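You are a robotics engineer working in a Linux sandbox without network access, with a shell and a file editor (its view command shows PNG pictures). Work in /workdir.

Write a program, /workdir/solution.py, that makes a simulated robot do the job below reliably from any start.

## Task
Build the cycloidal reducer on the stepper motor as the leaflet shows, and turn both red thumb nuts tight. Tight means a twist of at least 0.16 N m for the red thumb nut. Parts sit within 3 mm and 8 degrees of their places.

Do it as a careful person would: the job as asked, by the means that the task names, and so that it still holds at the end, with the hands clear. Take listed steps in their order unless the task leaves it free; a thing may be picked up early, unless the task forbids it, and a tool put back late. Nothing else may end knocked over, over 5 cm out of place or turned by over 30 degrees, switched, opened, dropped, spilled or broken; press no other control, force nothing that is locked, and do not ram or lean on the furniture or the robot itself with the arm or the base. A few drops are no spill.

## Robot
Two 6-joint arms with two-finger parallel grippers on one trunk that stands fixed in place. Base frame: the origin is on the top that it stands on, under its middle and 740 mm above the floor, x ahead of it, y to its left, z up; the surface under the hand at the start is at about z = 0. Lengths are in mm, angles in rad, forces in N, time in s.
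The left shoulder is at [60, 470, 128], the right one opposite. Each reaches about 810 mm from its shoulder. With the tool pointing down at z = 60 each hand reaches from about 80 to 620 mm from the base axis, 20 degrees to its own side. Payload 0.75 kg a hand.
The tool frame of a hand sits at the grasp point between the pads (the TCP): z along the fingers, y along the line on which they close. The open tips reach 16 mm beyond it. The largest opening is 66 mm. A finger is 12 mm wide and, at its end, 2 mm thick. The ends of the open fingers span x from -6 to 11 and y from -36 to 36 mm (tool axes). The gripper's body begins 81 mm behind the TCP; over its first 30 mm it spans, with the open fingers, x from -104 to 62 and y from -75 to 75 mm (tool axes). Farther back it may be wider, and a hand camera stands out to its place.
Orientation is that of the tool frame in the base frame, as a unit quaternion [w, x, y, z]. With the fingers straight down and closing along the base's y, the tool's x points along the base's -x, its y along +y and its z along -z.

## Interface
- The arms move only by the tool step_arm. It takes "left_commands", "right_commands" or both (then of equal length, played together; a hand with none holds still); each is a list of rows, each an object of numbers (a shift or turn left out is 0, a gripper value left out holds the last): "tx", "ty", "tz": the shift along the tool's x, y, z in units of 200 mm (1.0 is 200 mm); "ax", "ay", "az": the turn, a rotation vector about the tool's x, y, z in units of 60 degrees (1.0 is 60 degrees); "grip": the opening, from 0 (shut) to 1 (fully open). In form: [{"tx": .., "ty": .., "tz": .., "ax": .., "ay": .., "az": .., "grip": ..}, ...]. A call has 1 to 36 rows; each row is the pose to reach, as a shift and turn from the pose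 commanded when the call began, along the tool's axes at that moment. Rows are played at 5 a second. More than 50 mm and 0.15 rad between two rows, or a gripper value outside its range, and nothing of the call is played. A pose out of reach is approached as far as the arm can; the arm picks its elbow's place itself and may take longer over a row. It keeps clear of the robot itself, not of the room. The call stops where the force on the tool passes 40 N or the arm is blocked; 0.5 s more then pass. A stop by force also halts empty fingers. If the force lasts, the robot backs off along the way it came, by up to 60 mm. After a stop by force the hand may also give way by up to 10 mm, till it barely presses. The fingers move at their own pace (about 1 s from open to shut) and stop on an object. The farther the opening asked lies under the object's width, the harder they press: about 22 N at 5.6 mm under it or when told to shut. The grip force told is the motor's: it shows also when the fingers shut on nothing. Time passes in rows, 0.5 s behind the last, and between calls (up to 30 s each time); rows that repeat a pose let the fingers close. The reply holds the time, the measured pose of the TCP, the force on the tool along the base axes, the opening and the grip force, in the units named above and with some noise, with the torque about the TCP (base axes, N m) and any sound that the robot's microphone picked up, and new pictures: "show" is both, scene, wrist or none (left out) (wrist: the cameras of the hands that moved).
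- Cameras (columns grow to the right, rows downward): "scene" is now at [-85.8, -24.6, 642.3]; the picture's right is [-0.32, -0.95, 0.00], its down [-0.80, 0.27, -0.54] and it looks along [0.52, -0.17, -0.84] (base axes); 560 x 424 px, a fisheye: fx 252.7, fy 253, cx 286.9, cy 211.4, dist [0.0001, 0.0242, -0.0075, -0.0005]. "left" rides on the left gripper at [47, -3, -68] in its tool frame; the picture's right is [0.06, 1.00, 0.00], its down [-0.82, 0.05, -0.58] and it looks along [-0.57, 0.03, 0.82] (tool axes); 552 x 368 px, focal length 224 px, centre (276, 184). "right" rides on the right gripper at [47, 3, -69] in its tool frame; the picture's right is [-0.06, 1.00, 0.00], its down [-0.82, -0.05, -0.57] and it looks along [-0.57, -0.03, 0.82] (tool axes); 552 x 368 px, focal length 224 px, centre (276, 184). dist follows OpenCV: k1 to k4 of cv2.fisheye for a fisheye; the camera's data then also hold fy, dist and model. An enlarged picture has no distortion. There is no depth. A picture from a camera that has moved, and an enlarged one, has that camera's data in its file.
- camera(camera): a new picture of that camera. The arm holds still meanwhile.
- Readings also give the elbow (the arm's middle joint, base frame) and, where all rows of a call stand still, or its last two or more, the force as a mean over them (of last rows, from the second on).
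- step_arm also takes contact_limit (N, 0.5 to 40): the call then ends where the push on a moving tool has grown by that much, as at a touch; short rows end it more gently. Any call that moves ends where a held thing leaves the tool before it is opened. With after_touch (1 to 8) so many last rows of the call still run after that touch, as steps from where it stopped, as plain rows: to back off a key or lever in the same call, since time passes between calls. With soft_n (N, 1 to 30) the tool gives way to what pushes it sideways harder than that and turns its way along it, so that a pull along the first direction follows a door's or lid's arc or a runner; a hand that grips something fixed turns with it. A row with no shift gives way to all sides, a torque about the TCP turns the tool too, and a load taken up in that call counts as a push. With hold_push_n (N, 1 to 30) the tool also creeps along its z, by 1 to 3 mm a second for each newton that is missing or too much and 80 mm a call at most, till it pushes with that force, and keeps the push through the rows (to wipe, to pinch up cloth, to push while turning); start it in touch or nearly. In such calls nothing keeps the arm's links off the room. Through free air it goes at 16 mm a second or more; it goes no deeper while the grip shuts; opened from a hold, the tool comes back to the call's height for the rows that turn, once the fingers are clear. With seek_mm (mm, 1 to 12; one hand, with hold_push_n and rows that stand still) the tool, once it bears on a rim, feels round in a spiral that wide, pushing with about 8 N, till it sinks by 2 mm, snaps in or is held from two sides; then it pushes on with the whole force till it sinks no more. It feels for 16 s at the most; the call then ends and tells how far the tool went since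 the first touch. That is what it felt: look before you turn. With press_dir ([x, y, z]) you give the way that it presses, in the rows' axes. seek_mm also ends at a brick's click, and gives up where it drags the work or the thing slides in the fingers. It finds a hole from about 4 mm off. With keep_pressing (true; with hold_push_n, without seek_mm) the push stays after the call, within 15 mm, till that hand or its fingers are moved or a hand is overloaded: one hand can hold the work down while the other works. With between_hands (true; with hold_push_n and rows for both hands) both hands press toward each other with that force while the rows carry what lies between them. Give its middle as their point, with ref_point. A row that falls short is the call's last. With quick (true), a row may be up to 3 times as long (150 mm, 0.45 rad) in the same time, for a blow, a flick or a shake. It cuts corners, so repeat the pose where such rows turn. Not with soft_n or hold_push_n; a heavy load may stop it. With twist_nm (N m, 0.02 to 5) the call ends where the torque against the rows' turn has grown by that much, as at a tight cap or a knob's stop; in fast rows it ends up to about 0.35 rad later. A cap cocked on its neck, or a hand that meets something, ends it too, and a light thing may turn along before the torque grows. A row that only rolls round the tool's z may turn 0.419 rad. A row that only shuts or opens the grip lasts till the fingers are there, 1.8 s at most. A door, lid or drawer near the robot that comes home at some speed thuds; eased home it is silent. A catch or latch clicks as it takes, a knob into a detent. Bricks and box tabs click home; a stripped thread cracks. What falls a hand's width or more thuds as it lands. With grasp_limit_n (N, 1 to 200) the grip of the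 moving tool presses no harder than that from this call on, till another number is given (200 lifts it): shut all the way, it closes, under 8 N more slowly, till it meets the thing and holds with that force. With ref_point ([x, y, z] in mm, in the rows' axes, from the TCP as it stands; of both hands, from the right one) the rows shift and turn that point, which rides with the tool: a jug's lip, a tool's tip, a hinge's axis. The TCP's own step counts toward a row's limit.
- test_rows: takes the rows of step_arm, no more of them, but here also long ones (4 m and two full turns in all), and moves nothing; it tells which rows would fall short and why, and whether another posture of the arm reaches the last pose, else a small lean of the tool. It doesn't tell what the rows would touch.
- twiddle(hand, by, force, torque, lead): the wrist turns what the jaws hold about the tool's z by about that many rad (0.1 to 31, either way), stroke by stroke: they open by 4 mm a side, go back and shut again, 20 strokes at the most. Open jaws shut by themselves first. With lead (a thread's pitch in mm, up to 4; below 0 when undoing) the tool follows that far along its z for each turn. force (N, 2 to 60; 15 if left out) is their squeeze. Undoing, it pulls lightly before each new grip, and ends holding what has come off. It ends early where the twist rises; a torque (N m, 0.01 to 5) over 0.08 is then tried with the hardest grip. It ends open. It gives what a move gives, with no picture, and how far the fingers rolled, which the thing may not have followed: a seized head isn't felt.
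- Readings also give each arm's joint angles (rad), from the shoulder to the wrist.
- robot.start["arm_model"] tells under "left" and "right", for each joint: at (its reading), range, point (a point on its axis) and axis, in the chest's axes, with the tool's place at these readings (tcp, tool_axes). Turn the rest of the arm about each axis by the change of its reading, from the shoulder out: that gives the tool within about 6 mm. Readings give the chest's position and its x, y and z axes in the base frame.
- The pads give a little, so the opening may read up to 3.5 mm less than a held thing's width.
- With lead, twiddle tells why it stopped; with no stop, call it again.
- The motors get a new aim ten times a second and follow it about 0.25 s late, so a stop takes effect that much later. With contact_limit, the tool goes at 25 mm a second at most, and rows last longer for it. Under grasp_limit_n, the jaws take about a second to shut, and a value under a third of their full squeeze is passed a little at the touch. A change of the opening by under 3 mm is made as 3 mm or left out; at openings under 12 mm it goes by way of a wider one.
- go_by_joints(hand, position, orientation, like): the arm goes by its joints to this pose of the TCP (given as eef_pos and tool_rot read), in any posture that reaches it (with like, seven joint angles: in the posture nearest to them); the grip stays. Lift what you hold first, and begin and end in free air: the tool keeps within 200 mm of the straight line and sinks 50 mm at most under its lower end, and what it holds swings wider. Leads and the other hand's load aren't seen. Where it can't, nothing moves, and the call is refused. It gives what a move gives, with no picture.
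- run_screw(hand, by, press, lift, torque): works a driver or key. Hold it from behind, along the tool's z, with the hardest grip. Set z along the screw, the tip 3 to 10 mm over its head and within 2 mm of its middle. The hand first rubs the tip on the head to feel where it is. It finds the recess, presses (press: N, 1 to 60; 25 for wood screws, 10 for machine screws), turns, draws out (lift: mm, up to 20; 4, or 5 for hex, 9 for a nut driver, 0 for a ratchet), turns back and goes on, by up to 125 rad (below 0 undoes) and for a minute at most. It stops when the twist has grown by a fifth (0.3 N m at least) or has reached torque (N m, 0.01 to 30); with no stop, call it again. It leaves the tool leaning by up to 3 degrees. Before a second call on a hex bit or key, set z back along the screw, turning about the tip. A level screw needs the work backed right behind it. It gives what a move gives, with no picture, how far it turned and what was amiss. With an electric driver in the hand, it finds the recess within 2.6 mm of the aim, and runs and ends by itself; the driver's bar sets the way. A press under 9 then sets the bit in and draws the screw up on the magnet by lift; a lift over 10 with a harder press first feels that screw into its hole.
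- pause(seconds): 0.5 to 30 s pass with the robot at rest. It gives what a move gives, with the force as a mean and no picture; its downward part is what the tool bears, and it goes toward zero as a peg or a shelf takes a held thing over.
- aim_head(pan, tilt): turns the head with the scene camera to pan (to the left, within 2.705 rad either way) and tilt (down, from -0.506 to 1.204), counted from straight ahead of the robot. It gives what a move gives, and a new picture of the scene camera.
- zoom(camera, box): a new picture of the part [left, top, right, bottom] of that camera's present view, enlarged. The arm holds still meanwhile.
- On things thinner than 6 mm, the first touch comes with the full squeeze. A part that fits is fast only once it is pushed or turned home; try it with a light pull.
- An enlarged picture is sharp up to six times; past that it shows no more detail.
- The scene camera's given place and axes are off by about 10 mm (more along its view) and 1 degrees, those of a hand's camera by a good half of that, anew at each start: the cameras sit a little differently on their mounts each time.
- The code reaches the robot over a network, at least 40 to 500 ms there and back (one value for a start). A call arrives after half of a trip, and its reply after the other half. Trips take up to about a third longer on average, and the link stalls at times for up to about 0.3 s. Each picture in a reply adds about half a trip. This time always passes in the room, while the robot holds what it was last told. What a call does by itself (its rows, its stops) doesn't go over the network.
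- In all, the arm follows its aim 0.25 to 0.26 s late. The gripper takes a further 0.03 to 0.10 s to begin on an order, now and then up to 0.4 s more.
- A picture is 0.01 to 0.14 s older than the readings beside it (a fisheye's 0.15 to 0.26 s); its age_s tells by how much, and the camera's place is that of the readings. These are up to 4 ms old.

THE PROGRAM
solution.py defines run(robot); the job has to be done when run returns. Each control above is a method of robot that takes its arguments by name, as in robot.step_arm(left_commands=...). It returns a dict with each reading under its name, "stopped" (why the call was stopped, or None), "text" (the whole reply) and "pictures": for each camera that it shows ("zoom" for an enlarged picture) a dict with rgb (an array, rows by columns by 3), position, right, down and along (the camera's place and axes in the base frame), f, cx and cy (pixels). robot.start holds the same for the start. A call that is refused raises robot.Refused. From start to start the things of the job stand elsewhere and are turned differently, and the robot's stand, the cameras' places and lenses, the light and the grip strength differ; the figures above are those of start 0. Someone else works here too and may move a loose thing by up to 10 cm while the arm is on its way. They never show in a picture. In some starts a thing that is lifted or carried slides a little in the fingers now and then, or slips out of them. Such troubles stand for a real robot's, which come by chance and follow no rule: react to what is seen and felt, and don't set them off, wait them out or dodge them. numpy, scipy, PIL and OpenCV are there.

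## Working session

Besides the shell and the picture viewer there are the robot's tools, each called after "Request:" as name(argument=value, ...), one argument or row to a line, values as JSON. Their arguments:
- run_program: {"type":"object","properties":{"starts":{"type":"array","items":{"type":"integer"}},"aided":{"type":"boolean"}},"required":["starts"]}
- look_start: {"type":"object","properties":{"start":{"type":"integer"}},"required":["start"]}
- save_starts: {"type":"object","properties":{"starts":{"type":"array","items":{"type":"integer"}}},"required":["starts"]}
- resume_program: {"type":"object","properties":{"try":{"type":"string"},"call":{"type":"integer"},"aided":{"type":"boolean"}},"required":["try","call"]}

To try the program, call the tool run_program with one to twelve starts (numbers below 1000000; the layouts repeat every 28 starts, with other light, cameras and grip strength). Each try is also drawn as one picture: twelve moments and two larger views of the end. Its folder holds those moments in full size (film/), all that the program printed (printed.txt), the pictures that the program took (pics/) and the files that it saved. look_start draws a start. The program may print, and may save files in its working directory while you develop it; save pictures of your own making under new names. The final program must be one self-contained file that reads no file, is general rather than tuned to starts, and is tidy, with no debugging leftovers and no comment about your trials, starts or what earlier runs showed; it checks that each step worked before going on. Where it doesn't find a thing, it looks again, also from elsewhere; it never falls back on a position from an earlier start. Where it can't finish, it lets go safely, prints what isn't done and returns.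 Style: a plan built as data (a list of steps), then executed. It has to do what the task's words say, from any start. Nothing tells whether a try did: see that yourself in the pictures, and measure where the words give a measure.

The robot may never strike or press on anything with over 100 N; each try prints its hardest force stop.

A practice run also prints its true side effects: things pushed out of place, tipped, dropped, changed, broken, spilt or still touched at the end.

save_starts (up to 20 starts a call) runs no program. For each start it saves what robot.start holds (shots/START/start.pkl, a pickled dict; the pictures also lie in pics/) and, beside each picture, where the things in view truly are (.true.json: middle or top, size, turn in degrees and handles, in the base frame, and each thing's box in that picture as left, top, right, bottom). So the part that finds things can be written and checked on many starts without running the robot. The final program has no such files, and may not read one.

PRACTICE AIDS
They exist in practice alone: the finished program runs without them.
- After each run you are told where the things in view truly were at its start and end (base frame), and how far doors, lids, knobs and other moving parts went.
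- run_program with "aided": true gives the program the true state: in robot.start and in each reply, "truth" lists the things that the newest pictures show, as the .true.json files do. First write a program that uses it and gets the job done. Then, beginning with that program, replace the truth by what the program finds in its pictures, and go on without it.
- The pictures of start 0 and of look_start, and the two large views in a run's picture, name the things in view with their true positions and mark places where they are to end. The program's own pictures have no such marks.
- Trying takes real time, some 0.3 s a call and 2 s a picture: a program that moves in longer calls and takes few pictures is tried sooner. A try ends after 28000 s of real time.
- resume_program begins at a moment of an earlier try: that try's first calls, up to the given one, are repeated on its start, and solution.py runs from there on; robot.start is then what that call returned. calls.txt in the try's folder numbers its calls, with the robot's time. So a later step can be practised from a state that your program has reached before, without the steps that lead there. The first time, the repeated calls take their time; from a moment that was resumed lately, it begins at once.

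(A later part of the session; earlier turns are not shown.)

```bash
cd /workdir; ls runs/047_start53/pics | tail -40 | head -40; cat dev/t47.py; cat src/f_hand.py
```

```text
456_right.json
456_right.png
459_left.json
459_left.png
460_zoom.json
460_zoom.png
463_scene.json
463_scene.png
464_zoom.json
464_zoom.png
465_zoom.json
465_zoom.png
467_right.json
467_right.png
468_zoom.json
468_zoom.png
470_right.json
470_right.png
471_zoom.json
471_zoom.png
473_scene.json
473_scene.png
474_zoom.json
474_zoom.png
475_zoom.json
475_zoom.png
477_right.json
477_right.png
478_zoom.json
478_zoom.png
480_scene.json
480_scene.png
481_zoom.json
481_zoom.png
482_zoom.json
482_zoom.png
484_right.json
484_right.png
485_zoom.json
485_zoom.png
import sys
A=sys.argv[1:]; sys.argv=sys.argv[:1]; __name__='x'
exec(open('/workdir/dev/sim.py').read())
job=layout(0); b=job.bench
F='/workdir/runs/046_start25/pics/'
class Cam:
    def __init__(s,files): s.f=list(files)
    def zoom(s,**k): return dict(pictures=dict(zoom=loadpic(F+s.f.pop(0))))
job.robot=Cam(['004_zoom.png','005_zoom.png','006_zoom.png','007_zoom.png','008_zoom.png','261_zoom.png','262_zoom.png'])
b.parts=[]; view=View(loadpic(F+'003_scene.png')); job.find_motor(view); b.find_sheet(job.tile(view,(480,0,0),330)); job.survey(view,LOOSE)
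show=lambda:print([(p.kind.name[:3],p.stage,*p.pose[:2,3].round().astype(int).tolist()) for p in b.parts])
print(b.motor[:3,3],b.sheet[:3,3],heading(b.sheet),b.border); show()
b.parts=[p for p in b.parts if p.kind is not ROLLERS]+[Part(ROLLERS,b.motor@pose((*p,0)),FITTED) for p in PINS[:6]]
view=View(loadpic(F+'260_scene.png')); view.pose=job.head_error@view.given; job.survey(view,LOOSE); show()
goals=job.vacant(PLAN[2]); parts=b.having(ROLLERS,LOOSE); print([g[:2,3] for g in goals])
for h in job.hands:
    print(h.side,[(round(l,2),len(list(job.grips(h,parts[0],l)))) for l in span(.75,.15)])
    print('stance',job.stance(h,parts[0],inv(clasp(ROLLERS,parts[0].pose,0))@parts[0].pose,goals[0],0)[0])
    body=hand_points(ROLLERS.width+RELEASE_SLACK); grasp=inv(clasp(ROLLERS,parts[0].pose,0))@parts[0].pose
    print([round(b.room(carry(goals[0]@spin(t)@inv(grasp),body[body[:,2]<TIP_REACH-2]),parts[0]),1) for t in np.arange(24)*TURN/24])
print(len(list(job.deliveries(parts,goals))))
EV.clear(); job.relay(parts,goals); print(EV)


# ---------------------------------------------------------------- hands

FIT_FLOOR = np.diag(np.square([0.5, 0.5, 0.5, 0.003, 0.003, 0.003]))
PICK_SLACK, RELEASE_SLACK = 14.0, 8.0       # how much wider than a part the fingers open
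PAD_MIDDLE, OVERLAP = 2.5, 4.0              # where the pads hold a part: along the tool's x, and behind their tips
LEVERS = np.array([500, 500, 400, 200, 200, 100])       # mm that the hand moves for a rad of each joint
PITCH, FULL_ROLL, TIGHT = 1.0, 2.75, 0.16   # of the studs; of a stroke, to either side; N m
NUT_GRASP = pose((PAD_MIDDLE, 0, TIP_REACH + 5.5), (np.pi, 0, 0))
FEELERS = ((0, 0), (1.4, 0), (2.0, 0.02), (2.0, -0.02), (2.6, 0.04), (2.6, -0.04), (3.2, 0.065), (3.2, -0.065))


def clasp(kind, T, yaw, lean=0.0):
    """The tool pose that takes a part at pose T, with the fingertips clear of the table."""
    waist = carry(T, (0, 0, kind.hold + OVERLAP))
    waist[2] = max(waist[2], OVERLAP * np.cos(lean) + 5 * abs(np.sin(lean)) + 1.5)
    return downward(waist, yaw) @ pose(turn=(0, -lean, 0)) @ pose((-PAD_MIDDLE, 0, OVERLAP - TIP_REACH))


def off_table(T):
    """Whether the hand keeps off the table at tool pose T; its far parts need more room than the fingertips."""
    points = hand_points(FULL_GAP)
    return (carry(T, points)[:, 2] - 0.06 * (TIP_REACH - points[:, 2])).min() > -0.5


class Hand(Arm):
    """An arm that looks, finds its way over the bench, and handles parts."""

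    def __init__(self, robot, side, bench):
        super().__init__(robot, side)
        self.bench, self.taught = bench, False
        self.rest = downward(self.shoulder * (0, 0.87, 0) + (290, 0, 270), 0)
        self.part, self.grasp = None, None          # what it holds, and that part's pose in the tool's frame

    # -- finding the way

    def reaches(self, T):
        """Whether the arm gets to pose T without reaching closely past the trunk."""
        reach = T[:3, 3] - self.shoulder
        along, aside, _ = rot(-azimuth(reach) * UP) @ -self.shoulder
        return self.posture(T)[1] < 0.1 and (abs(aside) > 150 or np.hypot(*reach[:2]) < along + 45)

    def body(self):
        if self.part is None:
            return hand_points(max(self.opening, self.gap))
        return np.vstack([hand_points(self.part.kind.width), carry(self.grasp, self.part.kind.points)])

    def clear(self, way):
        """Whether the hand keeps its distance on a way through these postures; over the ends less has to do."""
        def probe(q):
            points = carry(self.tool(q), body)
            return points[0, :2], min(self.bench.room(points, self.part), points[:, 2].min())

        body = self.body()
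        ends = [probe(self.q), probe(way[-1])]
        for a, b in zip([self.q] + way, way):
            for q in np.linspace(a, b, int(abs(b - a) @ LEVERS / 14) + 2)[1:]:
                place, room = probe(q)
                needs = [least - 1.5 + 0.15 * max(np.linalg.norm(place - end) - 10, 0) for end, least in ends]
                if room < min(14, *needs):
                    return False
        return True

    def ways(self, T):
        """Ways to pose T, the low and short ones first; the later ones roll the hand at a roomy place."""
        start = self.here()
        yield [self.posture(T)[0]]
        for place in (None, (230, 0), (230, self.shoulder[1] / 3), (280, self.shoulder[1] / 2), self.rest[:2, 3],
                      self.shoulder[:2] * (1, 0.5)):
            for height in (130, 150, 170, 195, 230, 95, 65):
                up, down = ([self.posture(raised(P, rise))[0] for rise in np.linspace(0, max(0, height - P[2, 3]), 4)]
                            for P in (start, T))
                hubs = [np.r_[self.posture(downward((*place, height + 20), 0))[0][:5], end[-1][5]] for end in (up, down)
                        if place is not None]
                yield up[1:] + hubs + down[::-1]

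    def travel(self, *poses):
        """Goes as near as it can to the first of these poses to which a way is clear; returns that pose's number."""
        self.regain_step()
        for number, T in enumerate(poses):
            way = next(filter(self.clear, self.ways(T)), None)
            if way is not None:
                self.follow(way, pace=22.0 if self.part else 35.0)
                return number
        raise Trouble("the %s hand finds no clear way" % self.side)

    def park(self):
        if np.linalg.norm(self.here()[:3, 3] - self.rest[:3, 3]) > 40:
            self.travel(self.rest)

    def settle(self, T, within=1.5):
        """Glides to pose T, again and less fussily while the joints leave the tool too far from it."""
        for slack in (1, 1, 1.2, 1.4, 1.6, 1.8, 2, 2.2, 2.4):
            self.glide(T)
            note('settle', self, slack, within, (inv(T) @ self.here())[:3, 3])
            if np.linalg.norm(self.here()[:3, 3] - T[:3, 3]) < within * slack:
                return
        raise Trouble("the %s hand does not settle" % self.side)

    # -- looking

    def look(self):
        view = View(self.robot.camera(camera=self.side)["pictures"][self.side])
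        view.pose = self.eye()
        return view

    def overlook(self, place):
        """Goes to where the camera looks down on this place, from a side picked by chance."""
        self.opening = FULL_GAP
        poses = [downward((*(place - back * way), 160), azimuth(way))
                 for back in (40, 110, 180) for way in CHANCE.permutation(ring(1, 12))]
        self.travel(*(T for T in poses if self.reaches(T) and self.bench.room(carry(T, self.body())) > 20))

    def closer(self, view, kind, T, margin=4):
        """An enlarged picture of a part at pose T; view is the hand's present picture."""
        most = np.clip(kind.shape.finest * (inv(view.pose) @ T)[2, 3] / view.f, 1, 6)
        box = view.box(kind.envelope(T, margin), 1.5, most)
        if most < 1.7 or min(box[2] - box[0], box[3] - box[1]) < 40 or box[3] - box[1] > 0.7 * view.size[1]:
            return view
        zoom = View(self.robot.zoom(camera=self.side, box=box)["pictures"]["zoom"])
        zoom.pose = view.pose @ inv(view.given) @ zoom.given
        return zoom

    def blockers(self, view, shape, T, subject=None):
        """What may hide a shape at pose T: everything but the subject itself."""
        camera, tool = inv(view.pose), self.here()
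        if self.part:
            self.part.pose = tool @ self.grasp
        gap = self.part.kind.width if self.part else self.gap
        blockers = [(hull, camera @ tool, 1.0) for hull in finger_hulls(gap)]
        blockers += [(part.kind.shape, camera @ part.pose, 1.0) for part in self.bench.parts
                     if part is not subject and np.linalg.norm(part.pose[:3, 3] - T[:3, 3]) < 110]
        return blockers + [(MOTOR, camera @ self.bench.motor, 0.5)] * (shape is not MOTOR)

    def measure(self, view, shape, T, subject=None, **search):
        """The fit of a shape near pose T."""
        return view.search(shape, inv(view.pose) @ T, self.blockers(view, shape, T, subject), **search)

    def rummage(self, view, kind, starts, subject=None):
        """The best fit of a part from any of these rough poses."""
        seen = [inv(view.pose) @ T for T in starts]
        middle = view.project(carry(seen[0], kind.middle))
        patch = max(self.bench.patches(view, kind), default=None,
                    key=lambda pixels: (1 / (10 + np.square(pixels - middle).sum(1))).sum())
        return view.rummage(kind.shape, seen, self.blockers(view, kind.shape, starts[0], subject), patch)

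    def make_out(self, view, kind, point):
        """The pose of a fallen part on the line of sight to this point, on the table or the motor, or None."""
        def on_line(T, level):
            place = view.ground(pixel, level + carry(T, kind.middle)[2])
            return pose((*place[:2], level)) @ T

        pixel, attitudes = view.project(carry(inv(view.pose), point)), kind.attitudes()
        levels = [0] + [level for level in PLATE_HEIGHT + np.arange(2, 52, 12)
                        if np.linalg.norm((on_line(attitudes[0], level) - self.bench.motor)[:2, 3]) < 75]
        zoom = self.closer(view, kind, on_line(attitudes[0], levels[-1]), kind.radius)
        fit = max((self.rummage(zoom, kind, [on_line(T, level) for T in attitudes]) for level in levels), key=Fit.worth)
        note('madeout', self, fit, zoom, kind.shape, zoom.pose @ fit.T)
        return zoom.pose @ fit.T if fit.share > 0.65 and fit.hits > 100 else None

    def seek(self, kind):
        """Adds the unknown parts of this kind that the hand's picture shows, as they lie."""
        bench, view = self.bench, self.look()
        points = [place + kind.middle for place in bench.spot(view, kind)]
        if kind is COVERS:
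            points = [carry(bench.find_cover(view)[1], kind.middle), carry(bench.motor, (0, 0, STUD_TOP))]
        for point in points:
            T = self.make_out(view, kind, point) if kind in bench.missing() else None
            if T is not None and all(np.linalg.norm(part.middle() - carry(T, kind.middle)) > kind.radius
                                     for part in bench.parts if part.kind is kind):
                upright = slant(T) * kind.radius < 3 and T[2, 3] < 12
                bench.parts.append(Part(kind, standing(T)) if upright else Part(kind, T, DOUBTFUL))
                note('found', self, kind.name, carry(T, kind.middle), 'slant %.0f' % np.degrees(slant(T)))
                note('world')

    def sight_fingers(self):
        """Learns from the fingertips how the camera sits on the hand; tells whether it made them out."""
        fit = self.look().search(fingertips(self.gap), inv(self.mount()), far=(22, 22, 26),
                                 spread=(9, 9, 9, 0.012, 0.012, 0.012), tries=6)
        note('fingers', self, fit)
        return fit.share > 0.8 and self.learn(lambda errors: vector(inv(fit.T) @ inv(self.mount(errors))),
                                              4 * fit.covariance + FIT_FLOOR / 4)

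    def sight_motor(self, view, far=6.0):
        """Learns from the motor where the hand truly is, and returns the motor's pose as seen from there."""
        motor = self.bench.motor
        fit = self.measure(view, MOTOR, motor, far=(far, far, 0.7 * far), tries=3 if far < 20 else 5,
                           spread=(far, far, far, far / 400, far / 400, far / 400))
        note('motor', self, fit, view, MOTOR, motor)
        if fit.share < 0.5 or fit.hits < 40 or not self.learn(
                lambda errors: vector(inv(fit.T) @ inv(self.tool(self.q, errors) @ self.mount(errors)) @ motor),
                6 * fit.covariance + FIT_FLOOR):
            raise Trouble("the %s hand cannot make out the motor" % self.side)
        view.pose = self.eye()
        return view.pose @ fit.T

    def sight_part(self, part, far, turn_known=True):
        """Measures a part that stands on the table, which also tells how high the hand is."""
        kind, view = part.kind, self.look()
        turns = (0,) if turn_known or not kind.period else np.arange(0, kind.period, 0.08)
        for zoomed in (False, True):
            view = self.closer(view, kind, part.pose) if zoomed else view
            fit = self.measure(view, kind.shape, part.pose, part, far=(2, 2, 3) if zoomed else (far, far, 3),
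                               turns=turns, spread=(5, 5, 3, 0.005, 0.005, 0.05))
            note('part', self, fit, view, kind.shape, part.pose)
            if fit.share < 0.5:
                self.bench.forget(part)
                raise Trouble("the %s is not where it was" % kind.name)
            if zoomed:
                in_camera = inv(self.eye()) @ view.pose
                self.learn(lambda errors: (self.tool(self.q, errors) @ self.mount(errors) @ in_camera @ fit.T)[2, 3:],
                           np.eye(1) * (4 * fit.covariance[2, 2] + 1.5 ** 2))
                view.pose = self.eye() @ in_camera
            level = 0.7 * (view.pose @ fit.T)[2, 3] if zoomed else 0
            middle = view.ground(view.project(carry(fit.T, kind.middle)), level + kind.height / 2)
            part.pose = pose(middle - kind.middle, (0, 0, heading(view.pose @ fit.T)))

    def sight_fallen(self, part):
        """Measures a part that may lie anyhow."""
        view = self.closer(self.look(), part.kind, part.pose, 10)
        turns = [pose(part.middle(), turn) @ pose(-part.middle())
                 for turn in np.vstack([0 * UP, np.eye(3), -np.eye(3)]) * 0.1]
        fit = self.rummage(view, part.kind, [turn @ part.pose for turn in turns], part)
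        note('fallen', self, fit, view, part.kind.shape, part.pose)
        if fit.share < 0.6:
            raise Trouble("the %s does not lie as it seemed to" % part.kind.name)
        part.pose = view.pose @ fit.T

    def side_views(self, part):
        """The poses from which the camera looks at a part from the side, each with the room round its line of sight."""
        for yaw in np.arange(16) * TURN / 16:
            T = downward(part.pose[:3, 3] + 10 * UP, yaw) @ pose(turn=(0, -0.6, 0)) @ pose((0, 0, -115))
            sight = np.linspace(part.middle(), carry(T, self.mount()[:3, 3]), 10)
            if self.reaches(T) and self.bench.room(carry(T, hand_points(FULL_GAP))) > 16:
                yield min(self.bench.room(sight, part), 25), T

    def sight_pins(self, part):
        """Looks under the flange's plate, to tell how its pins stand."""
        views = [(2 * abs(self.posture(T)[0] - self.q).sum() - room, T) for room, T in self.side_views(part)]
        self.opening = FULL_GAP
        self.travel(*(T for _, T in sorted(views, key=lambda view: view[0])))
        self.sight_part(part, 14.0, turn_known=False)

    def holds(self):
        return self.part is not None and self.opening == 0 and self.gap > 0.75 * self.part.kind.width

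    def sight_load(self, view):
        """Measures how the part lies in the fingers, between which it may have slid or swivelled."""
        kind = self.part.kind
        if not self.holds():
            raise Trouble("the %s is not in the %s hand" % (kind.name, self.side))
        spread = (2, 2, 2, 0.03, 0.03, 1e-4 if kind is FLANGES else 0.03)
        held = self.here() @ self.grasp
        zoom = self.closer(view, kind, held)
        fit = self.measure(zoom, kind.shape, held, self.part, far=(4, 4, 4), spread=spread)
        note('load', self, fit, zoom, kind.shape, held)
        if fit.share < 0.65:
            tips = pose((PAD_MIDDLE, 0, TIP_REACH))
            swivels = [self.here() @ tips @ pose(turn=(0, angle, 0)) @ inv(tips) @ self.grasp
                       for angle in span(0.72, 0.12)]
            held = view.pose @ max((self.measure(view, kind.shape, T, self.part, far=(8, 8, 10), spread=spread, tries=2)
                                    for T in swivels), key=Fit.worth).T
            zoom = self.closer(view, kind, held)
            fit = self.measure(zoom, kind.shape, held, self.part, far=(2, 2, 3), spread=spread)
            note('load', self, fit, zoom, kind.shape, held)
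        if fit.share < 0.5:
            raise Trouble("the %s cannot be made out in the %s hand" % (kind.name, self.side))
        self.grasp = inv(self.here()) @ zoom.pose @ fit.T

    # -- handling

    def pick(self, part, yaw, lean):
        """Takes a part and lifts it; a lobed one is tried from three sides if the fingers miss its hub's flats."""
        def sight(far, turn_known):
            return self.sight_part(part, far, turn_known) if loose else self.sight_fallen(part)

        kind, loose = part.kind, part.stage == LOOSE
        self.opening = kind.width + PICK_SLACK
        above = kind.height - kind.hold
        self.travel(raised(clasp(kind, part.pose, yaw, lean), above + 28))
        sight(14.0, kind is FLANGES)
        self.settle(raised(clasp(kind, part.pose, kind.square(part.pose, yaw), lean), above + 6), 2.5)
        sight(4.0, True)
        yaw = kind.square(part.pose, yaw)
        for turn in (0, TURN / 24, -TURN / 24) if loose and kind in (DISCS, FLANGES) and not lean else (0,):
            T = clasp(kind, part.pose, yaw + turn, lean)
            if turn:
                if self.gap < 0.935 * kind.width:
                    break
                self.grip(kind.width + RELEASE_SLACK)
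            self.settle(T)
            self.grip(0)
            grasp = inv(self.here()) @ part.pose
            grasp[1, 3] -= carry(grasp, (0, 0, kind.hold))[1]
            note('grasp', self, grasp[:3, 3])
        self.part, self.grasp = part, grasp
        self.glide(raised(self.here(), 42 if part.pose[2, 3] > PLATE_HEIGHT - 10 else 20))
        self.sight_load(self.look())

    def release(self, slack=RELEASE_SLACK):
        """Opens the fingers and lifts them off the part."""
        part, kind = self.part, self.part.kind
        part.pose = self.here() @ self.grasp
        self.part = None
        self.grip(kind.width + slack)
        self.glide(raised(self.here(), kind.height - kind.hold + 16), learn=False)

    def set_down(self, poses):
        """Leaves the held part on the table in the first of these poses to which a way is clear."""
        part = self.part
        T = poses[self.travel(*(raised(T, 15) @ inv(self.grasp) for T in poses))]
        sure = False
        with suppress(Trouble):
            self.sight_load(self.look())
            sure = slant(T) < 0.05
        self.settle(raised(T, 4) @ inv(self.grasp), 2.5)
        self.glide(raised(T, -2) @ inv(self.grasp), learn=False)
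        note('down', self, self.foot(T), slant(T))
        self.release(PICK_SLACK)
        part.pose, part.stage = standing(part.pose), part.stage if sure else DOUBTFUL

    def foot(self, frame):
        """Where the held part's foot is in this frame."""
        return (inv(frame) @ self.here() @ self.grasp)[:3, 3]

    def sight_both(self, far=3.0):
        """Measures the held part and the motor in one picture; returns the motor's pose."""
        view = self.look()
        motor = self.sight_motor(view, far)
        self.sight_load(view)
        return motor

    def feel(self, place, sink, feelers):
        """Sets the held part's foot lightly on this place and feels round until it sinks in."""
        roll = self.q[5]
        for index, (radius, turn) in enumerate(feelers):
            circle = place + np.c_[ring(radius, 9), np.zeros(9)]
            targets = [*circle, circle[0], place] if radius else [place]
            self.steer(self.grasp[:3, 3], targets, [roll + turn] * len(targets), 3.5 + 0.4 * index)
            note('feel', self, index, self.foot(pose(place)))
            if self.foot(pose(place))[2] < -sink:
                return True
        return False

    def seat(self, goal, gates, outward):
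        """Lowers the held part to its pose on the motor, and leaves it pushed outward by so much.

        gates are the poses in which it meets a guide.
        """
        def hover(T, height):
            return motor @ raised(T, height) @ inv(self.grasp)

        motor, kind = self.bench.motor, self.part.kind
        self.travel(hover(gates[0], 14))
        motor = self.sight_both(6.0)
        for patience in (4, 4, 6, 4, 8, 8):
            self.settle(hover(gates[0], 4), 2.0)
            motor = self.sight_both()
            for gate in gates:
                if gate is not gates[0] and self.foot(motor @ gate)[2] > 5:
                    self.glide(hover(gate, 3), learn=False)
                note('gate', self, self.foot(motor @ gate), np.degrees(rotvec(inv(motor @ gate) @ self.here() @ self.grasp)))
                sink = min(2.2, gate[2, 3] - goal[2, 3] - 0.6)
                entered = self.foot(motor @ gate)[2] <= -sink
                if not (entered or self.feel((motor @ gate)[:3, 3], sink, FEELERS[:patience])):
                    break
            else:
                if self.foot(motor @ goal)[2] > 1:
                    turn = heading(inv(motor @ goal) @ self.here() @ self.grasp)
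                    self.glide(hover(goal @ spin(turn), -1), learn=False)
                if outward:
                    place = carry(motor, goal[:3, 3] + outward * unit(goal[:3, 3]))
                    self.steer(self.grasp[:3, 3], [place], [self.q[5]])
            motor = self.sight_both()
            foot = self.foot(motor @ goal)
            note('seat', self, foot)
            if np.hypot(*foot[:2]) < 2 and foot[2] < min(3, (gates[0][2, 3] - goal[2, 3]) / 5):
                return motor
            self.glide(raised(self.here(), 6 - self.foot(motor @ gates[0])[2]), learn=False)
            motor = self.sight_both()
        raise Trouble("the %s does not go on" % kind.name)

    def roll_to(self, roll, place):
        """Lets go of the nut at this place, lifts the fingers, rolls them and lowers them round it again."""
        self.grip(NUTS.width + RELEASE_SLACK)
        self.grasp = NUT_GRASP
        rolls = np.linspace(self.q[5], roll, int(abs(roll - self.q[5]) / 0.36) + 2)
        self.steer(self.grasp[:3, 3], [place + 7 * UP] * len(rolls), rolls, learn=True)
        for tolerance in (1.5, 1.5, 1.8, 2.2, 2.8):
            self.steer(self.grasp[:3, 3], [place], [roll], learn=True)
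            note('regrip', self, self.foot(pose(place)))
            if np.linalg.norm(self.foot(pose(place))) < tolerance:
                return
        raise Trouble("the %s hand does not settle round the nut" % self.side)

    def creep(self, place, count):
        """Rolls on in small steps, and yields the twist that the wrist reads after each."""
        for _ in range(count):
            self.steer(self.grasp[:3, 3], [place], [self.q[5] + 0.045])
            note('twist', self, '%.2f %.2f' % (self.twist, self.q[5]))
            yield self.twist

    def tighten(self, place):
        """Turns the nut with three grips spread over one flat; returns the best twist beyond the wrist's friction."""
        start = np.clip(self.q[5], -2.0, 1.5)
        self.roll_to(start - 0.3, place)
        friction, twists, best = np.mean(list(self.creep(place, 6))), [0, 0], 0
        for roll in start + np.arange(3) * TURN / 24:
            self.roll_to(roll, place)
            self.grip(0)
            for twist in self.creep(place, 5):
                twists.append(twist - friction)
                best = max(best, np.mean(twists[-3:]))
                if best > 1.6 * TIGHT:
                    return best
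        return best

    def stroke(self, place, bottom):
        """Rolls the held nut on from this place till the wrist's range ends or the nut resists.

        Returns its new place, and whether it resisted.
        """
        for _ in range(30):
            if not self.holds():
                raise Trouble("the nut has left the %s hand" % self.side)
            near, gap = place[2] < bottom + 0.8, self.gap
            rolls = np.linspace(self.q[5], min(self.q[5] + (0.25 if near else 0.7), FULL_ROLL), 3)[1:]
            place = place - (rolls[-1] - self.q[5]) * PITCH / TURN * UP
            self.steer(self.grasp[:3, 3], [place] * 2, rolls, 0.7)
            pushed = np.hypot(*self.foot(pose(place))[:2]) > 2.8
            resists = self.twist > 0.25 or (near and (pushed or abs(self.gap - gap) > 0.45))
            note('stroke', self, '%.2f %.2f left %.2f' % (self.twist, self.q[5], place[2] - bottom), self.foot(pose(place)))
            if resists or pushed or self.q[5] > FULL_ROLL - 0.1:
                break
        return place, resists

    def run_down(self, place, bottom):
        """Turns the nut at this place down its stud to the height bottom, and tight; returns the best twist."""
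        twists = [0]
        for _ in range(25):
            resists = twists[-1] > 0.6 * TIGHT
            if not resists:
                self.roll_to(-FULL_ROLL, place)
                self.grip(0)
                place, resists = self.stroke(place, bottom)
            if resists:
                twists.append(self.tighten(place))
                note('round', self, twists[-1])
            if twists[-1] > 1.5 * TIGHT or sum(twist > 0.6 * TIGHT for twist in twists) == 3 or place[2] < bottom - 1.5:
                break
        return max(twists)

    def inspect(self, part, goal, far=3.0):
        """Measures how a part sits near pose goal on the motor.

        Returns the motor's pose as seen from here and the part's pose on it, which is None if it is not there.
        """
        kind, view = part.kind, self.look()
        motor = self.sight_motor(view)
        view = self.closer(view, kind, motor @ goal)
        fit = self.measure(view, kind.shape, motor @ goal, part, far=(far, far, far + 2),
                           spread=(2, 2, 3, 0.02, 0.02, 1e-4 if kind is FLANGES else 0.05))
        note('check', self, fit, view, kind.shape, motor @ goal)
        return motor, inv(motor) @ view.pose @ fit.T if fit.share > 0.5 else None

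    def confirm(self, part, goal, slack):
        """Makes sure, if need be by a second look from higher up, that a part sits at most slack above pose goal."""
        for rise in (0, 20):
            if rise:
                self.glide(raised(self.here(), rise))
            lies = self.inspect(part, goal)[1]
            miss = None if lies is None else vector(inv(goal) @ lies)
            if lies is not None and np.hypot(*miss[:2]) < 2.5 and miss[2] < slack and np.linalg.norm(miss[3:]) < 0.12:
                return lies
        raise Trouble("the %s is not in its place" % part.kind.name)
```

```bash
cd /workdir; cat src/a_geom.py src/b_shapes.py src/e_bench.py
```

```text
"""Builds the cycloidal reducer on the stepper motor and turns both thumb nuts tight.

The head camera finds the parts.  Everything fine is measured by fitting the parts' edges in the
picture of the working hand, because the arms' own readings are off by millimetres and degrees.
Poses are 4x4 matrices; lengths are in mm, angles in rad.
"""
from collections import namedtuple
from contextlib import suppress
from functools import lru_cache
from itertools import islice

import cv2
import numpy as np
from scipy.spatial import ConvexHull
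from scipy.spatial.transform import Rotation

TURN = 2 * np.pi
UP = np.array([0.0, 0.0, 1.0])
CHANCE = np.random.default_rng(0)       # varies an attempt that has to be repeated


class Trouble(Exception):
    """An attempt did not work; another one may."""


# ---------------------------------------------------------------- poses

def rot(vector):
    return cv2.Rodrigues(np.asarray(vector, float))[0]


def rotvec(matrix):
    return Rotation.from_matrix(matrix[:3, :3]).as_rotvec()


def pose(place=(0, 0, 0), turn=(0, 0, 0)):
    """A pose from a place and a rotation matrix or vector."""
    out = np.eye(4)
    out[:3, :3] = turn if np.ndim(turn) == 2 else rot(turn)
    out[:3, 3] = place
    return out


def vector(T):
    return np.r_[T[:3, 3], rotvec(T)]


def spin(angle):
    return pose(turn=(0, 0, angle))


def raised(T, height):
    return pose((0, 0, height)) @ T


def inv(T):
    return pose(-T[:3, :3].T @ T[:3, 3], T[:3, :3].T)


def carry(T, points):
    return np.asarray(points, float) @ T[:3, :3].T + T[:3, 3]


def unit(v):
    return v / (np.linalg.norm(v, axis=-1, keepdims=True) + 1e-12)


def wrap(angle, period=TURN):
    return (angle + period / 2) % period - period / 2


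def azimuth(v):
    return np.arctan2(v[1], v[0])


def heading(T):
    return azimuth(T[:, 0])


def swing(a, b):
    """The shortest rotation that takes direction a to direction b."""
    axis = np.cross(a, b) + (1e-9, 0, 0)
    return rot(unit(axis) * np.arctan2(np.linalg.norm(axis), np.dot(a, b)))


def slant(T):
    return np.arccos(np.clip(T[2, 2], -1, 1))


def standing(T):
    """Pose T set upright on the table."""
    return pose(T[:3, 3] * (1, 1, 0), (0, 0, heading(T)))


def ring(radius, count):
    angles = np.arange(count) * TURN / count
    return radius * np.c_[np.cos(angles), np.sin(angles)]


def grid(*axes):
    return np.stack(np.meshgrid(*axes, indexing="ij"), -1).reshape(-1, len(axes)).astype(float)


def span(half, step):
    count = int(round(half / step))
    return np.arange(-count, count + 1) * step


def downward(place, yaw):
    """The tool pose with the fingers straight down and the hand camera looking towards yaw."""
    return pose(place, rot((0, 0, yaw)) @ np.diag([-1.0, 1.0, -1.0]))


# ---------------------------------------------------------------- shapes

class Shape:
    """A part made of upright pieces.

    rods: (x, y, foot z, top z, foot radius, top radius); rims: (x, y, z, radius) circles that show;
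    slabs: (outline, foot z, top z); lines: (from, to) marks.  pitch is the spacing of edge points, and
    finest the number of pixels a mm beyond which the real part shows detail that the shape lacks.
    """

    def __init__(self, rods=(), rims=(), slabs=(), lines=(), pitch=1.5, finest=20.0, clear=False, outline_only=False):
        self.rods, self.slabs, self.pitch, self.finest = list(rods), list(slabs), pitch, finest
        self.clear, self.outline_only = clear, outline_only
        self.fixed = []
        for x, y, z, radius in rims:
            arc = ring(radius, max(10, int(TURN * radius / pitch)))
            self.fixed.append((np.c_[arc + (x, y), np.full(len(arc), z)],
                               np.c_[-arc[:, 1], arc[:, 0], np.zeros(len(arc))]))
        for a, b in np.asarray(lines, float):
            points = np.linspace(a, b, int(np.linalg.norm(b - a) / pitch) + 3)[1:-1]
            self.fixed.append((points, np.tile(b - a, (len(points), 1))))
        faces = [np.c_[outline, np.full(len(outline), z)] for outline, *levels in slabs for z in levels]
        self.corners = np.vstack([points for points, _ in self.fixed] + faces)
        self.stencils = []
        for outline, _, _ in self.slabs:
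            stencil = np.zeros((800, 800), np.uint8)
            cv2.fillPoly(stencil, [np.round(outline * 5 + 400).astype(np.int32)], 1)
            self.stencils.append((cv2.distanceTransform(1 - stencil, cv2.DIST_L2, 3)
                                  - cv2.distanceTransform(stencil, cv2.DIST_L2, 3)) / 5)

    def edges(self, eye):
        """Points and directions of the edges that an eye at this place sees."""
        pieces = list(self.fixed)
        for x, y, z0, z1, r0, r1 in self.rods:
            towards = eye[:2] - (x, y)
            taper = (r1 - r0) / (z1 - z0)
            cosine = (r0 + taper * (eye[2] - z0)) / (np.hypot(*towards) + 1e-9)
            count = int((z1 - z0) / self.pitch)
            if abs(cosine) < 0.9 and count > 1:
                part = (np.arange(count) + 0.5) / count
                for side in (1, -1):
                    angle = np.arctan2(towards[1], towards[0]) + side * np.arccos(cosine)
                    out = np.array([np.cos(angle), np.sin(angle)])
                    pieces.append((np.c_[(x, y) + (r0 + (r1 - r0) * part)[:, None] * out, z0 + (z1 - z0) * part],
                                   np.tile([*(taper * out), 1], (count, 1))))
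        for outline, z0, z1 in self.slabs:
            along = np.roll(outline, -1, 0) - outline
            middle = outline + along / 2
            near = ((eye[:2] - middle) * np.c_[along[:, 1], -along[:, 0]]).sum(1) > 0
            for z, keep in ((z0, near), (z1, ~near | (not self.outline_only))):
                pieces.append((np.c_[middle[keep], np.full(keep.sum(), z)], np.c_[along[keep], np.zeros(keep.sum())]))
        points, directions = (np.vstack(column) for column in zip(*pieces))
        seen = ~self.hides(points, eye, -0.08)
        return points[seen], unit(directions[seen])

    def hides(self, points, eye, margin):
        """Which of the points this shape, grown by margin, hides from the eye."""
        ray = eye - points + 1e-9
        hidden = np.zeros(len(points), bool)
        for x, y, z0, z1, r0, r1 in self.rods:
            enter, leave = np.sort([(z - points[:, 2]) / ray[:, 2] for z in (z0 - margin, z1 + margin)], 0).clip(0, 1)
            off = points[:, :2] - (x, y)
            t = np.clip(-(off * ray[:, :2]).sum(1) / ((ray[:, :2] ** 2).sum(1) + 1e-9), enter, leave)
            radius = np.interp(points[:, 2] + t * ray[:, 2], (z0, z1), (r0, r1))
            hidden |= (leave > enter) & (np.linalg.norm(off + t[:, None] * ray[:, :2], axis=1) < radius + margin)
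        for (_, z0, z1), stencil in zip(self.slabs, self.stencils):
            for z in () if self.clear else (z0 + 0.1, (z0 + z1) / 2, z1 - 0.1):
                t = (z - points[:, 2]) / ray[:, 2]
                cell = np.clip(np.round((points[:, :2] + t[:, None] * ray[:, :2]) * 5 + 400), 0, 799).astype(int)
                hidden |= (t > 0) & (stencil[cell[:, 1], cell[:, 0]] < (margin if margin > 0 else -0.3))
        return hidden


class Hull:
    """A convex body."""

    def __init__(self, corners):
        self.planes = ConvexHull(corners).equations

    def hides(self, points, eye, margin):
        depth = points @ self.planes[:, :3].T + self.planes[:, 3] - margin
        rate = (eye - points) @ self.planes[:, :3].T + 1e-9
        t = -depth / rate
        return np.where(rate < 0, t, 0).max(1).clip(0) < np.where(rate > 0, t, 1).min(1).clip(None, 1)


def eared_outline(radius):
    """The outline of the motor's plate and of the cover: a circle with two ears on the y axis."""
    angles = np.linspace(0, 1.04, 25)
    quarter = [radius * np.c_[np.cos(angles), np.sin(angles)]]
    for corner, count in (((12.77, 61.04), 11), ((6.9, 66.81), 4), ((0, 66.81), 3)):
        quarter.append(np.linspace(quarter[-1][-1], corner, count + 1)[1:])
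    quarter = np.vstack(quarter)
    half = np.vstack([quarter[:-1], quarter[:0:-1] * (-1, 1)])
    return np.vstack([half, -half])


def lobed_outline():
    """The disc's cycloid, with a lobe on the x axis."""
    t = np.arange(144) * TURN / 144
    path = PIN_CIRCLE * np.exp(1j * t) + CAM_OFFSET * np.exp(7j * t)
    normal = PIN_CIRCLE * np.exp(1j * t) + 7 * CAM_OFFSET * np.exp(7j * t)
    edge = path - 7.0 * normal / abs(normal)
    return np.c_[edge.real, edge.imag]


# The motor's frame has its origin on the shaft, in the plate's top face, and its x axis through pin 0.
PLATE_HEIGHT = 60.0
PIN_CIRCLE, CAM_OFFSET = 38.0, 3.0
PINS = ring(PIN_CIRCLE, 7)
POSTS = np.array([[0.0, 56.0], [0.0, -56.0]])
HOLES = ring(21.0, 6)
PIN_TOP, CAM_TOP, SHAFT_TOP, POST_TOP, STUD_TOP = 17.9, 19.0, 33.9, 25.9, 37.9

MOTOR = Shape(
    rods=[rod for x, y in PINS for rod in ((x, y, 0, 16.2, 3, 3), (x, y, 16.2, PIN_TOP, 3, 2.06))]
    + [rod for x, y in POSTS for rod in ((x, y, 0, POST_TOP, 6, 6), (x, y, POST_TOP, 36, 2.92, 2.92),
                                         (x, y, 36, STUD_TOP, 2.92, 1.94))]
    + [(CAM_OFFSET, 0, 0, 17.55, 8, 8), (CAM_OFFSET, 0, 17.55, CAM_TOP, 8, 7.27),
       (0, 0, CAM_TOP, 32, 4, 4), (0, 0, 32, SHAFT_TOP, 4, 3.05)],
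    rims=[rim for x, y in PINS for rim in ((x, y, 0, 3), (x, y, PIN_TOP, 2.06))]
    + [rim for x, y in POSTS for rim in ((x, y, 0, 6), (x, y, POST_TOP, 6), (x, y, STUD_TOP, 1.94))]
    + [(CAM_OFFSET, 0, 0, 8), (CAM_OFFSET, 0, CAM_TOP, 7.27), (0, 0, SHAFT_TOP, 3.05)],
    slabs=[(eared_outline(48.74), -5.58, -0.65)], outline_only=True)
ROLLER = Shape(rods=[(0, 0, 0.3, 15.7, 6.45, 6.45)], pitch=0.5,
               rims=[(0, 0, z, r) for z in (0.3, 15.7) for r in (6.45, 3.6)])
NUT = Shape(rods=[(0, 0, 0, 4, 7.85, 10), (0, 0, 4, 13, 10.75, 10.75)], pitch=0.6, finest=3.0,
            rims=[(0, 0, 0, 3.3), (0, 0, 0, 7.85), (0, 0, 4, 10.75), (0, 0, 13, 10.75), (0, 0, 13, 3.3)])
DISC = Shape(rods=[(0, 0, 9.8, 20, 13, 13)], slabs=[(lobed_outline(), 0, 9.8)],
             rims=[(0, 0, 20, 13), (0, 0, 20, 8.64)] + [(x, y, 9.8, 6.93) for x, y in HOLES])
FLANGE = Shape(rods=[(0, 0, 17, 22, 27, 27), (0, 0, 22, 47, 12, 12)] + [(x, y, 0, 17, 3.2, 3.2) for x, y in HOLES],
               rims=[(0, 0, 17, 27), (0, 0, 22, 27), (0, 0, 22, 12), (0, 0, 47, 12), (0, 0, 47, 4.73), (0, 0, 17, 4.73)]
               + [(x, y, 0, 3.2) for x, y in HOLES], pitch=1.0)
COVER = Shape(rods=[(0, 0, 4, 15.75, 18.7, 18.7)], slabs=[(eared_outline(47), 0, 4)], clear=True, pitch=1.0,
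              rims=[(0, 0, 4, 18.7), (0, 0, 15.75, 18.7), (0, 0, 15.75, 12.7)] + [(x, y, 4, 3.8) for x, y in POSTS])

# The leaflet's frame has its origin in the middle of its lower edge; z runs up the sheet, which leans back.
SHEET_LEAN, SHEET_HALF, SHEET_TOP = 0.5, 210.0, 300.0
SHEET = Shape(lines=[((0, -SHEET_HALF, z), (0, SHEET_HALF, z)) for z in (0, 10, 141)]
              + [((0, y, 10), (0, y, 271)) for y in (-SHEET_HALF, -200, -100, 0, 100, 200, SHEET_HALF)], pitch=6)

# The tool's frame has its z axis along the fingers; their tips are TIP_REACH beyond its origin.
TIP_REACH, TIP_MIDDLE = 16.0, 3.3


def fingertips(gap):
    """The edges of the fingertips that stand out in the hand's picture, in the tool's frame."""
    outer, near, far = np.array([[4.81, 2.64, 0], [4.81, -0.1, 0], [-4.81, -0.1, 0]]) + (TIP_MIDDLE, gap / 2, TIP_REACH)
    lines = np.array([(outer, outer + (6.15, 13.14, -30)), (near, far), (far, far + (-10.59, 3.03, -30))])
    return Shape(lines=np.vstack([lines, lines * (1, -1, 1)]), pitch=1.0)


def finger_corners(gap, heights):
    """Points round one finger at these heights above its tip."""
    h, along, across = grid(heights, np.linspace(0, 1, 5), (0, 1)).T
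    back = np.interp(h, (0, 70, 86), (-4.8, -31, -31))
    front = np.interp(h, (0, 48, 60, 86), (4.8, 14.7, 25, 25))
    inner, outer = np.interp(h, (0, 30, 86), (0, 3, 3)), np.interp(h, (0, 48, 86), (2.6, 23.6, 24.5))
    return np.c_[TIP_MIDDLE + back + (front - back) * along, gap / 2 + inner + (outer - inner) * across, TIP_REACH - h]


def finger_hulls(gap):
    pieces = [finger_corners(gap, heights) for heights in ((0, 30, 48), (48, 60, 70, 76))]
    return [Hull(corners * (1, side, 1)) for corners in pieces for side in (1, -1)]


@lru_cache
def hand_points(gap):
    """Points on the fingers, their rail, the cameras and the wrist."""
    finger = finger_corners(gap, np.r_[0:40:4, 40:86:9])
    boxes = [grid(np.linspace(*xs, nx), np.linspace(-y, y, ny), TIP_REACH - np.array(heights))
             for xs, nx, y, ny, heights in (((-36, 35), 6, 79, 12, (84, 122)), ((35, 68), 3, 14, 3, (80, 112)),
                                            ((-116, -36), 7, 26, 4, (105, 158)), ((-42, 42), 3, 42, 3, (170, 235)))]
    return np.vstack([finger, finger * (1, -1, 1), *boxes])


# ---------------------------------------------------------------- the bench

class Kind:
    """One sort of part.

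    hues: its colour; width and hold: how wide it is where the fingers take it, and how high over its
    foot their tips are then; period: the turn that maps it onto itself (0 if it is round);
    tumble: how far it is looked for tipped over; bulk: upright cylinders (x, y, radius, top z) that enclose it.
    """

    def __init__(self, name, shape, count, hues, width, hold, period, tumble, bulk):
        self.name, self.shape, self.count, self.hues = name, shape, count, hues
        self.width, self.hold, self.period, self.tumble, self.bulk = width, hold, period, tumble, np.array(bulk, float)
        self.radius, self.height = self.bulk[0, 2], self.bulk[:, 3].max()
        self.middle = np.array([0, 0, self.height / 2])
        self.points = np.vstack([np.c_[ring(r, int(r) + 4) + (x, y), np.zeros(int(r) + 4)] for x, y, r, _ in bulk])

    def square(self, T, yaw):
        """The yaw nearest to this one at which the fingers close across the axis, on two of the hub's eight flats."""
        if np.sin(slant(T)) > 0.25:
            return yaw + wrap(azimuth(T[:, 2]) - yaw, np.pi)
        if not self.period:
            return yaw
        step = TURN / np.lcm(8, round(TURN / self.period))
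        return yaw + wrap(heading(T) + step / 2 - yaw, step)

    def envelope(self, T, margin):
        """Points round the part at pose T, this far from it."""
        rim = ring(self.radius + margin, 12)
        return carry(T, np.vstack([np.c_[rim, np.full(len(rim), z)] for z in (-margin / 2, self.height + margin / 2)]))

    def resting(self, T):
        """Pose T, raised or lowered till the part touches the height zero."""
        return raised(T, -carry(T, self.shape.corners)[:, 2].min())

    def attitudes(self):
        """The ways in which a fallen part may rest with its middle over the origin."""
        return [self.resting(pose(turn=(*axis, 0)) @ spin(turn) @ pose(-self.middle))
                for tilt in np.arange(0, self.tumble + 0.01, TURN / 24)
                for axis in ring(tilt, 1 + int(47 * np.sin(tilt)))
                for turn in np.arange(0, self.period + 0.01, 0.27)]


ROLLERS = Kind("roller", ROLLER, 7, (30, 48), 13, 6.0, 0, 1.65, [(0, 0, 6.5, 16)])
DISCS = Kind("lobed disc", DISC, 1, (10, 29), 26, 12.5, TURN / 6, 0.8, [(0, 0, 34, 10), (0, 0, 13, 20)])
FLANGES = Kind("output flange", FLANGE, 1, (205, 235), 24, 33.0, TURN / 6, 2.3, [(0, 0, 27, 22), (0, 0, 12, 47)])
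COVERS = Kind("cover", COVER, 1, None, 38, 7.0, TURN / 2, 0.7,
              [(0, 0, 47, 4), (0, 0, 19, 16), (0, 50, 17, 4), (0, -50, 17, 4)])
NUTS = Kind("red thumb nut", NUT, 2, (-15, 9), 22, 4.5, 0, np.pi, [(0, 0, 11, 13)])
KINDS = (ROLLERS, DISCS, FLANGES, COVERS, NUTS)

MOTOR_BASE = np.array([45, 55, 9])      # half its depth, half its width, and its height
MOTOR_BULK = np.array([(0, 0, 49, 0), (0, 50, 18, 0), (0, -50, 18, 0)]
                      + [(x, y, radius, top) for x, y, _, top, radius, _ in MOTOR.rods])
SHOULDER = np.array([60, 470])
ROBOT_BULK = np.array([(0, 0, 55, 700)]
                      + [(*SHOULDER * (1, side), *size) for size in ((105, 40), (65, 170)) for side in (1, -1)])
LINE_HUES = (48, 64)
DOUBTFUL, LOOSE, FITTED, TIGHTENED = range(4)       # a loose part stands upright on the table; a doubtful one may not


class Part:
    """A part, its pose, and the stage that it has reached."""

    def __init__(self, kind, T, stage=LOOSE):
        self.kind, self.pose, self.stage = kind, T, stage
        self.off = np.eye(4)        # how a fitted part lies off its place, in the motor's frame

    def middle(self):
        return carry(self.pose, self.kind.middle)

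    def near(self, kind, place):
        return self.kind is kind and np.linalg.norm(self.pose[:2, 3] - place[:2]) < kind.radius + 14


def stand(T, bulk):
    """Upright cylinders given in frame T, in the world."""
    tops = carry(T, bulk[:, [0, 1, 3]])
    return np.c_[tops[:, :2], bulk[:, 2], tops[:, 2] + bulk[:, 2] * np.sin(slant(T))]


def clearance(points, posts):
    """The least distance from the points to these upright cylinders."""
    beside = np.hypot(points[:, None, 0] - posts[:, 0], points[:, None, 1] - posts[:, 1]) - posts[:, 2]
    return np.maximum(beside, points[:, None, 2] - posts[:, 3]).min()


class Bench:
    """What is known about the table: the motor, the leaflet, the line that bounds this kit, and the parts."""

    def __init__(self):
        self.motor, self.sheet, self.parts = None, None, []
        self.border = np.array([0, SHOULDER[1]])        # slope and offset; till a line is seen, the left arm's base

    def having(self, kind, *stages):
        return [part for part in self.parts if part.kind is kind and part.stage in stages]

    def forget(self, *parts):
        self.parts = [part for part in self.parts if part not in parts]

    def missing(self):
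        return [kind for kind in KINDS if sum(part.kind is kind for part in self.parts) < kind.count]

    def beyond_line(self, points):
        """How far the points lie on the other kit's side of the yellow line."""
        return points[..., 1] - np.polyval(self.border, points[..., 0])

    def on_sheet(self, eye, points, margin=12):
        """Which of the points lie behind or on the leaflet, seen from the eye."""
        eye, points = carry(inv(self.sheet), eye), carry(inv(self.sheet), points)
        hit = eye + (points - eye) * eye[0] / (eye[0] - points[..., :1])
        return (points[..., 0] > 0) & (abs(hit[..., 1]) < SHEET_HALF + margin) & (hit[..., 2] < SHEET_TOP + margin)

    def room(self, points, ignore=None):
        """The least distance from the points to anything that stands on the table."""
        posts = np.vstack([ROBOT_BULK, stand(self.motor, MOTOR_BULK)]
                          + [stand(part.pose, part.kind.bulk) for part in self.parts if part is not ignore])
        base = (abs(carry(inv(standing(self.motor)), points)) - MOTOR_BASE).max(1)
        before, across, up = carry(inv(self.sheet), points).T
        leaflet = np.max([-before, abs(across) - SHEET_HALF, up - SHEET_TOP], 0)
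        other_kit = np.maximum(35 - self.beyond_line(points), np.minimum(-before - 70, points[:, 2] - 45))
        return min(clearance(points, posts), base.min(), leaflet.min(), other_kit.min())

    def find_sheet(self, view):
        """Finds the leaflet, which stands behind the motor; tells whether it was there."""
        shifts = grid(np.arange(-150, 150, 3), span(240, 3), [0])
        best = (-1, None)
        for yaw in span(0.2, 0.025):
            guess = pose((self.motor[0, 3] + 230, 0, 0), (0, 0, yaw)) @ pose(turn=(0, SHEET_LEAN, 0))
            scores = view.scan(SHEET, inv(view.pose) @ guess, shifts @ view.pose[:3, :3], blur=2.0, most=120)
            best = max(best, (scores.max(), pose(shifts[scores.argmax()]) @ guess), key=lambda entry: entry[0])
        self.sheet = best[1] if best[0] > 0.35 else None
        return self.sheet is not None

    def find_border(self, view):
        """Finds the yellow line between this kit and the next one."""
        points = view.ground(max(view.patches(LINE_HUES, 0.3), key=len, default=np.zeros((0, 2))))
        if len(points) > 100 and np.ptp(points[:, 0]) > 150:
            self.border = np.polyfit(points[:, 0], points[:, 1], 1)

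    def patches(self, view, kind):
        """The patches of this kind's colour in the picture, but for those of fitted parts."""
        fitted = [kind.envelope(part.pose, 4) for part in self.having(kind, FITTED, TIGHTENED)]
        return view.patches(kind.hues, bodies=fitted) if kind.hues else []

    def spot(self, view, kind):
        """Where on the table the picture shows the colour of unknown parts of this kind, clearest first."""
        eye, found = view.pose[:3, 3], []
        for pixels in self.patches(view, kind):
            middle = view.ground(pixels.mean(0), kind.height / 2)
            depth = carry(inv(view.pose), middle)[2]
            share = len(pixels) * (depth / view.f) ** 2 / (np.pi * kind.radius ** 2)
            if (0.2 < share < 7 and depth < 900 and self.beyond_line(middle) < 10
                    and not self.on_sheet(eye, middle) and view.shows(pixels, 1).all()):
                found.append((share, middle * (1, 1, 0)))
        found.sort(key=lambda entry: -entry[0])
        return [place for _, place in found[:kind.count] if not self.knows(kind, place)]

    def knows(self, kind, place):
        return any(part.near(kind, place) for part in self.having(kind, DOUBTFUL, LOOSE))

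    def notice(self, view, within):
        """Adds the coloured parts that the picture shows and that are not known yet."""
        for kind in KINDS:
            for place in self.spot(view, kind):
                if not self.knows(kind, place) and np.linalg.norm((place - view.pose[:3, 3])[:2]) < within:
                    self.parts.append(Part(kind, pose(place)))

    def find_cover(self, view):
        """The best fit of the clear cover anywhere on the table in this picture, with its pose."""
        eye, centre = view.pose[:3, 3], view.ground(view.size / 2)
        places = centre + grid(span(330, 3), span(330, 3), [0])
        places = places[view.shows(view.project(carry(inv(view.pose), places)), 10) & ~self.on_sheet(eye, places)
                        & (self.beyond_line(places) < 0) & (np.linalg.norm(places - self.motor[:3, 3], axis=1) > 100)]
        return view.hunt(COVER, centre, places, far=(5, 5, 1), turns=np.arange(16) * np.pi / 16,
                         spread=(5, 5, 3, 0.01, 0.01, 0.2))
```

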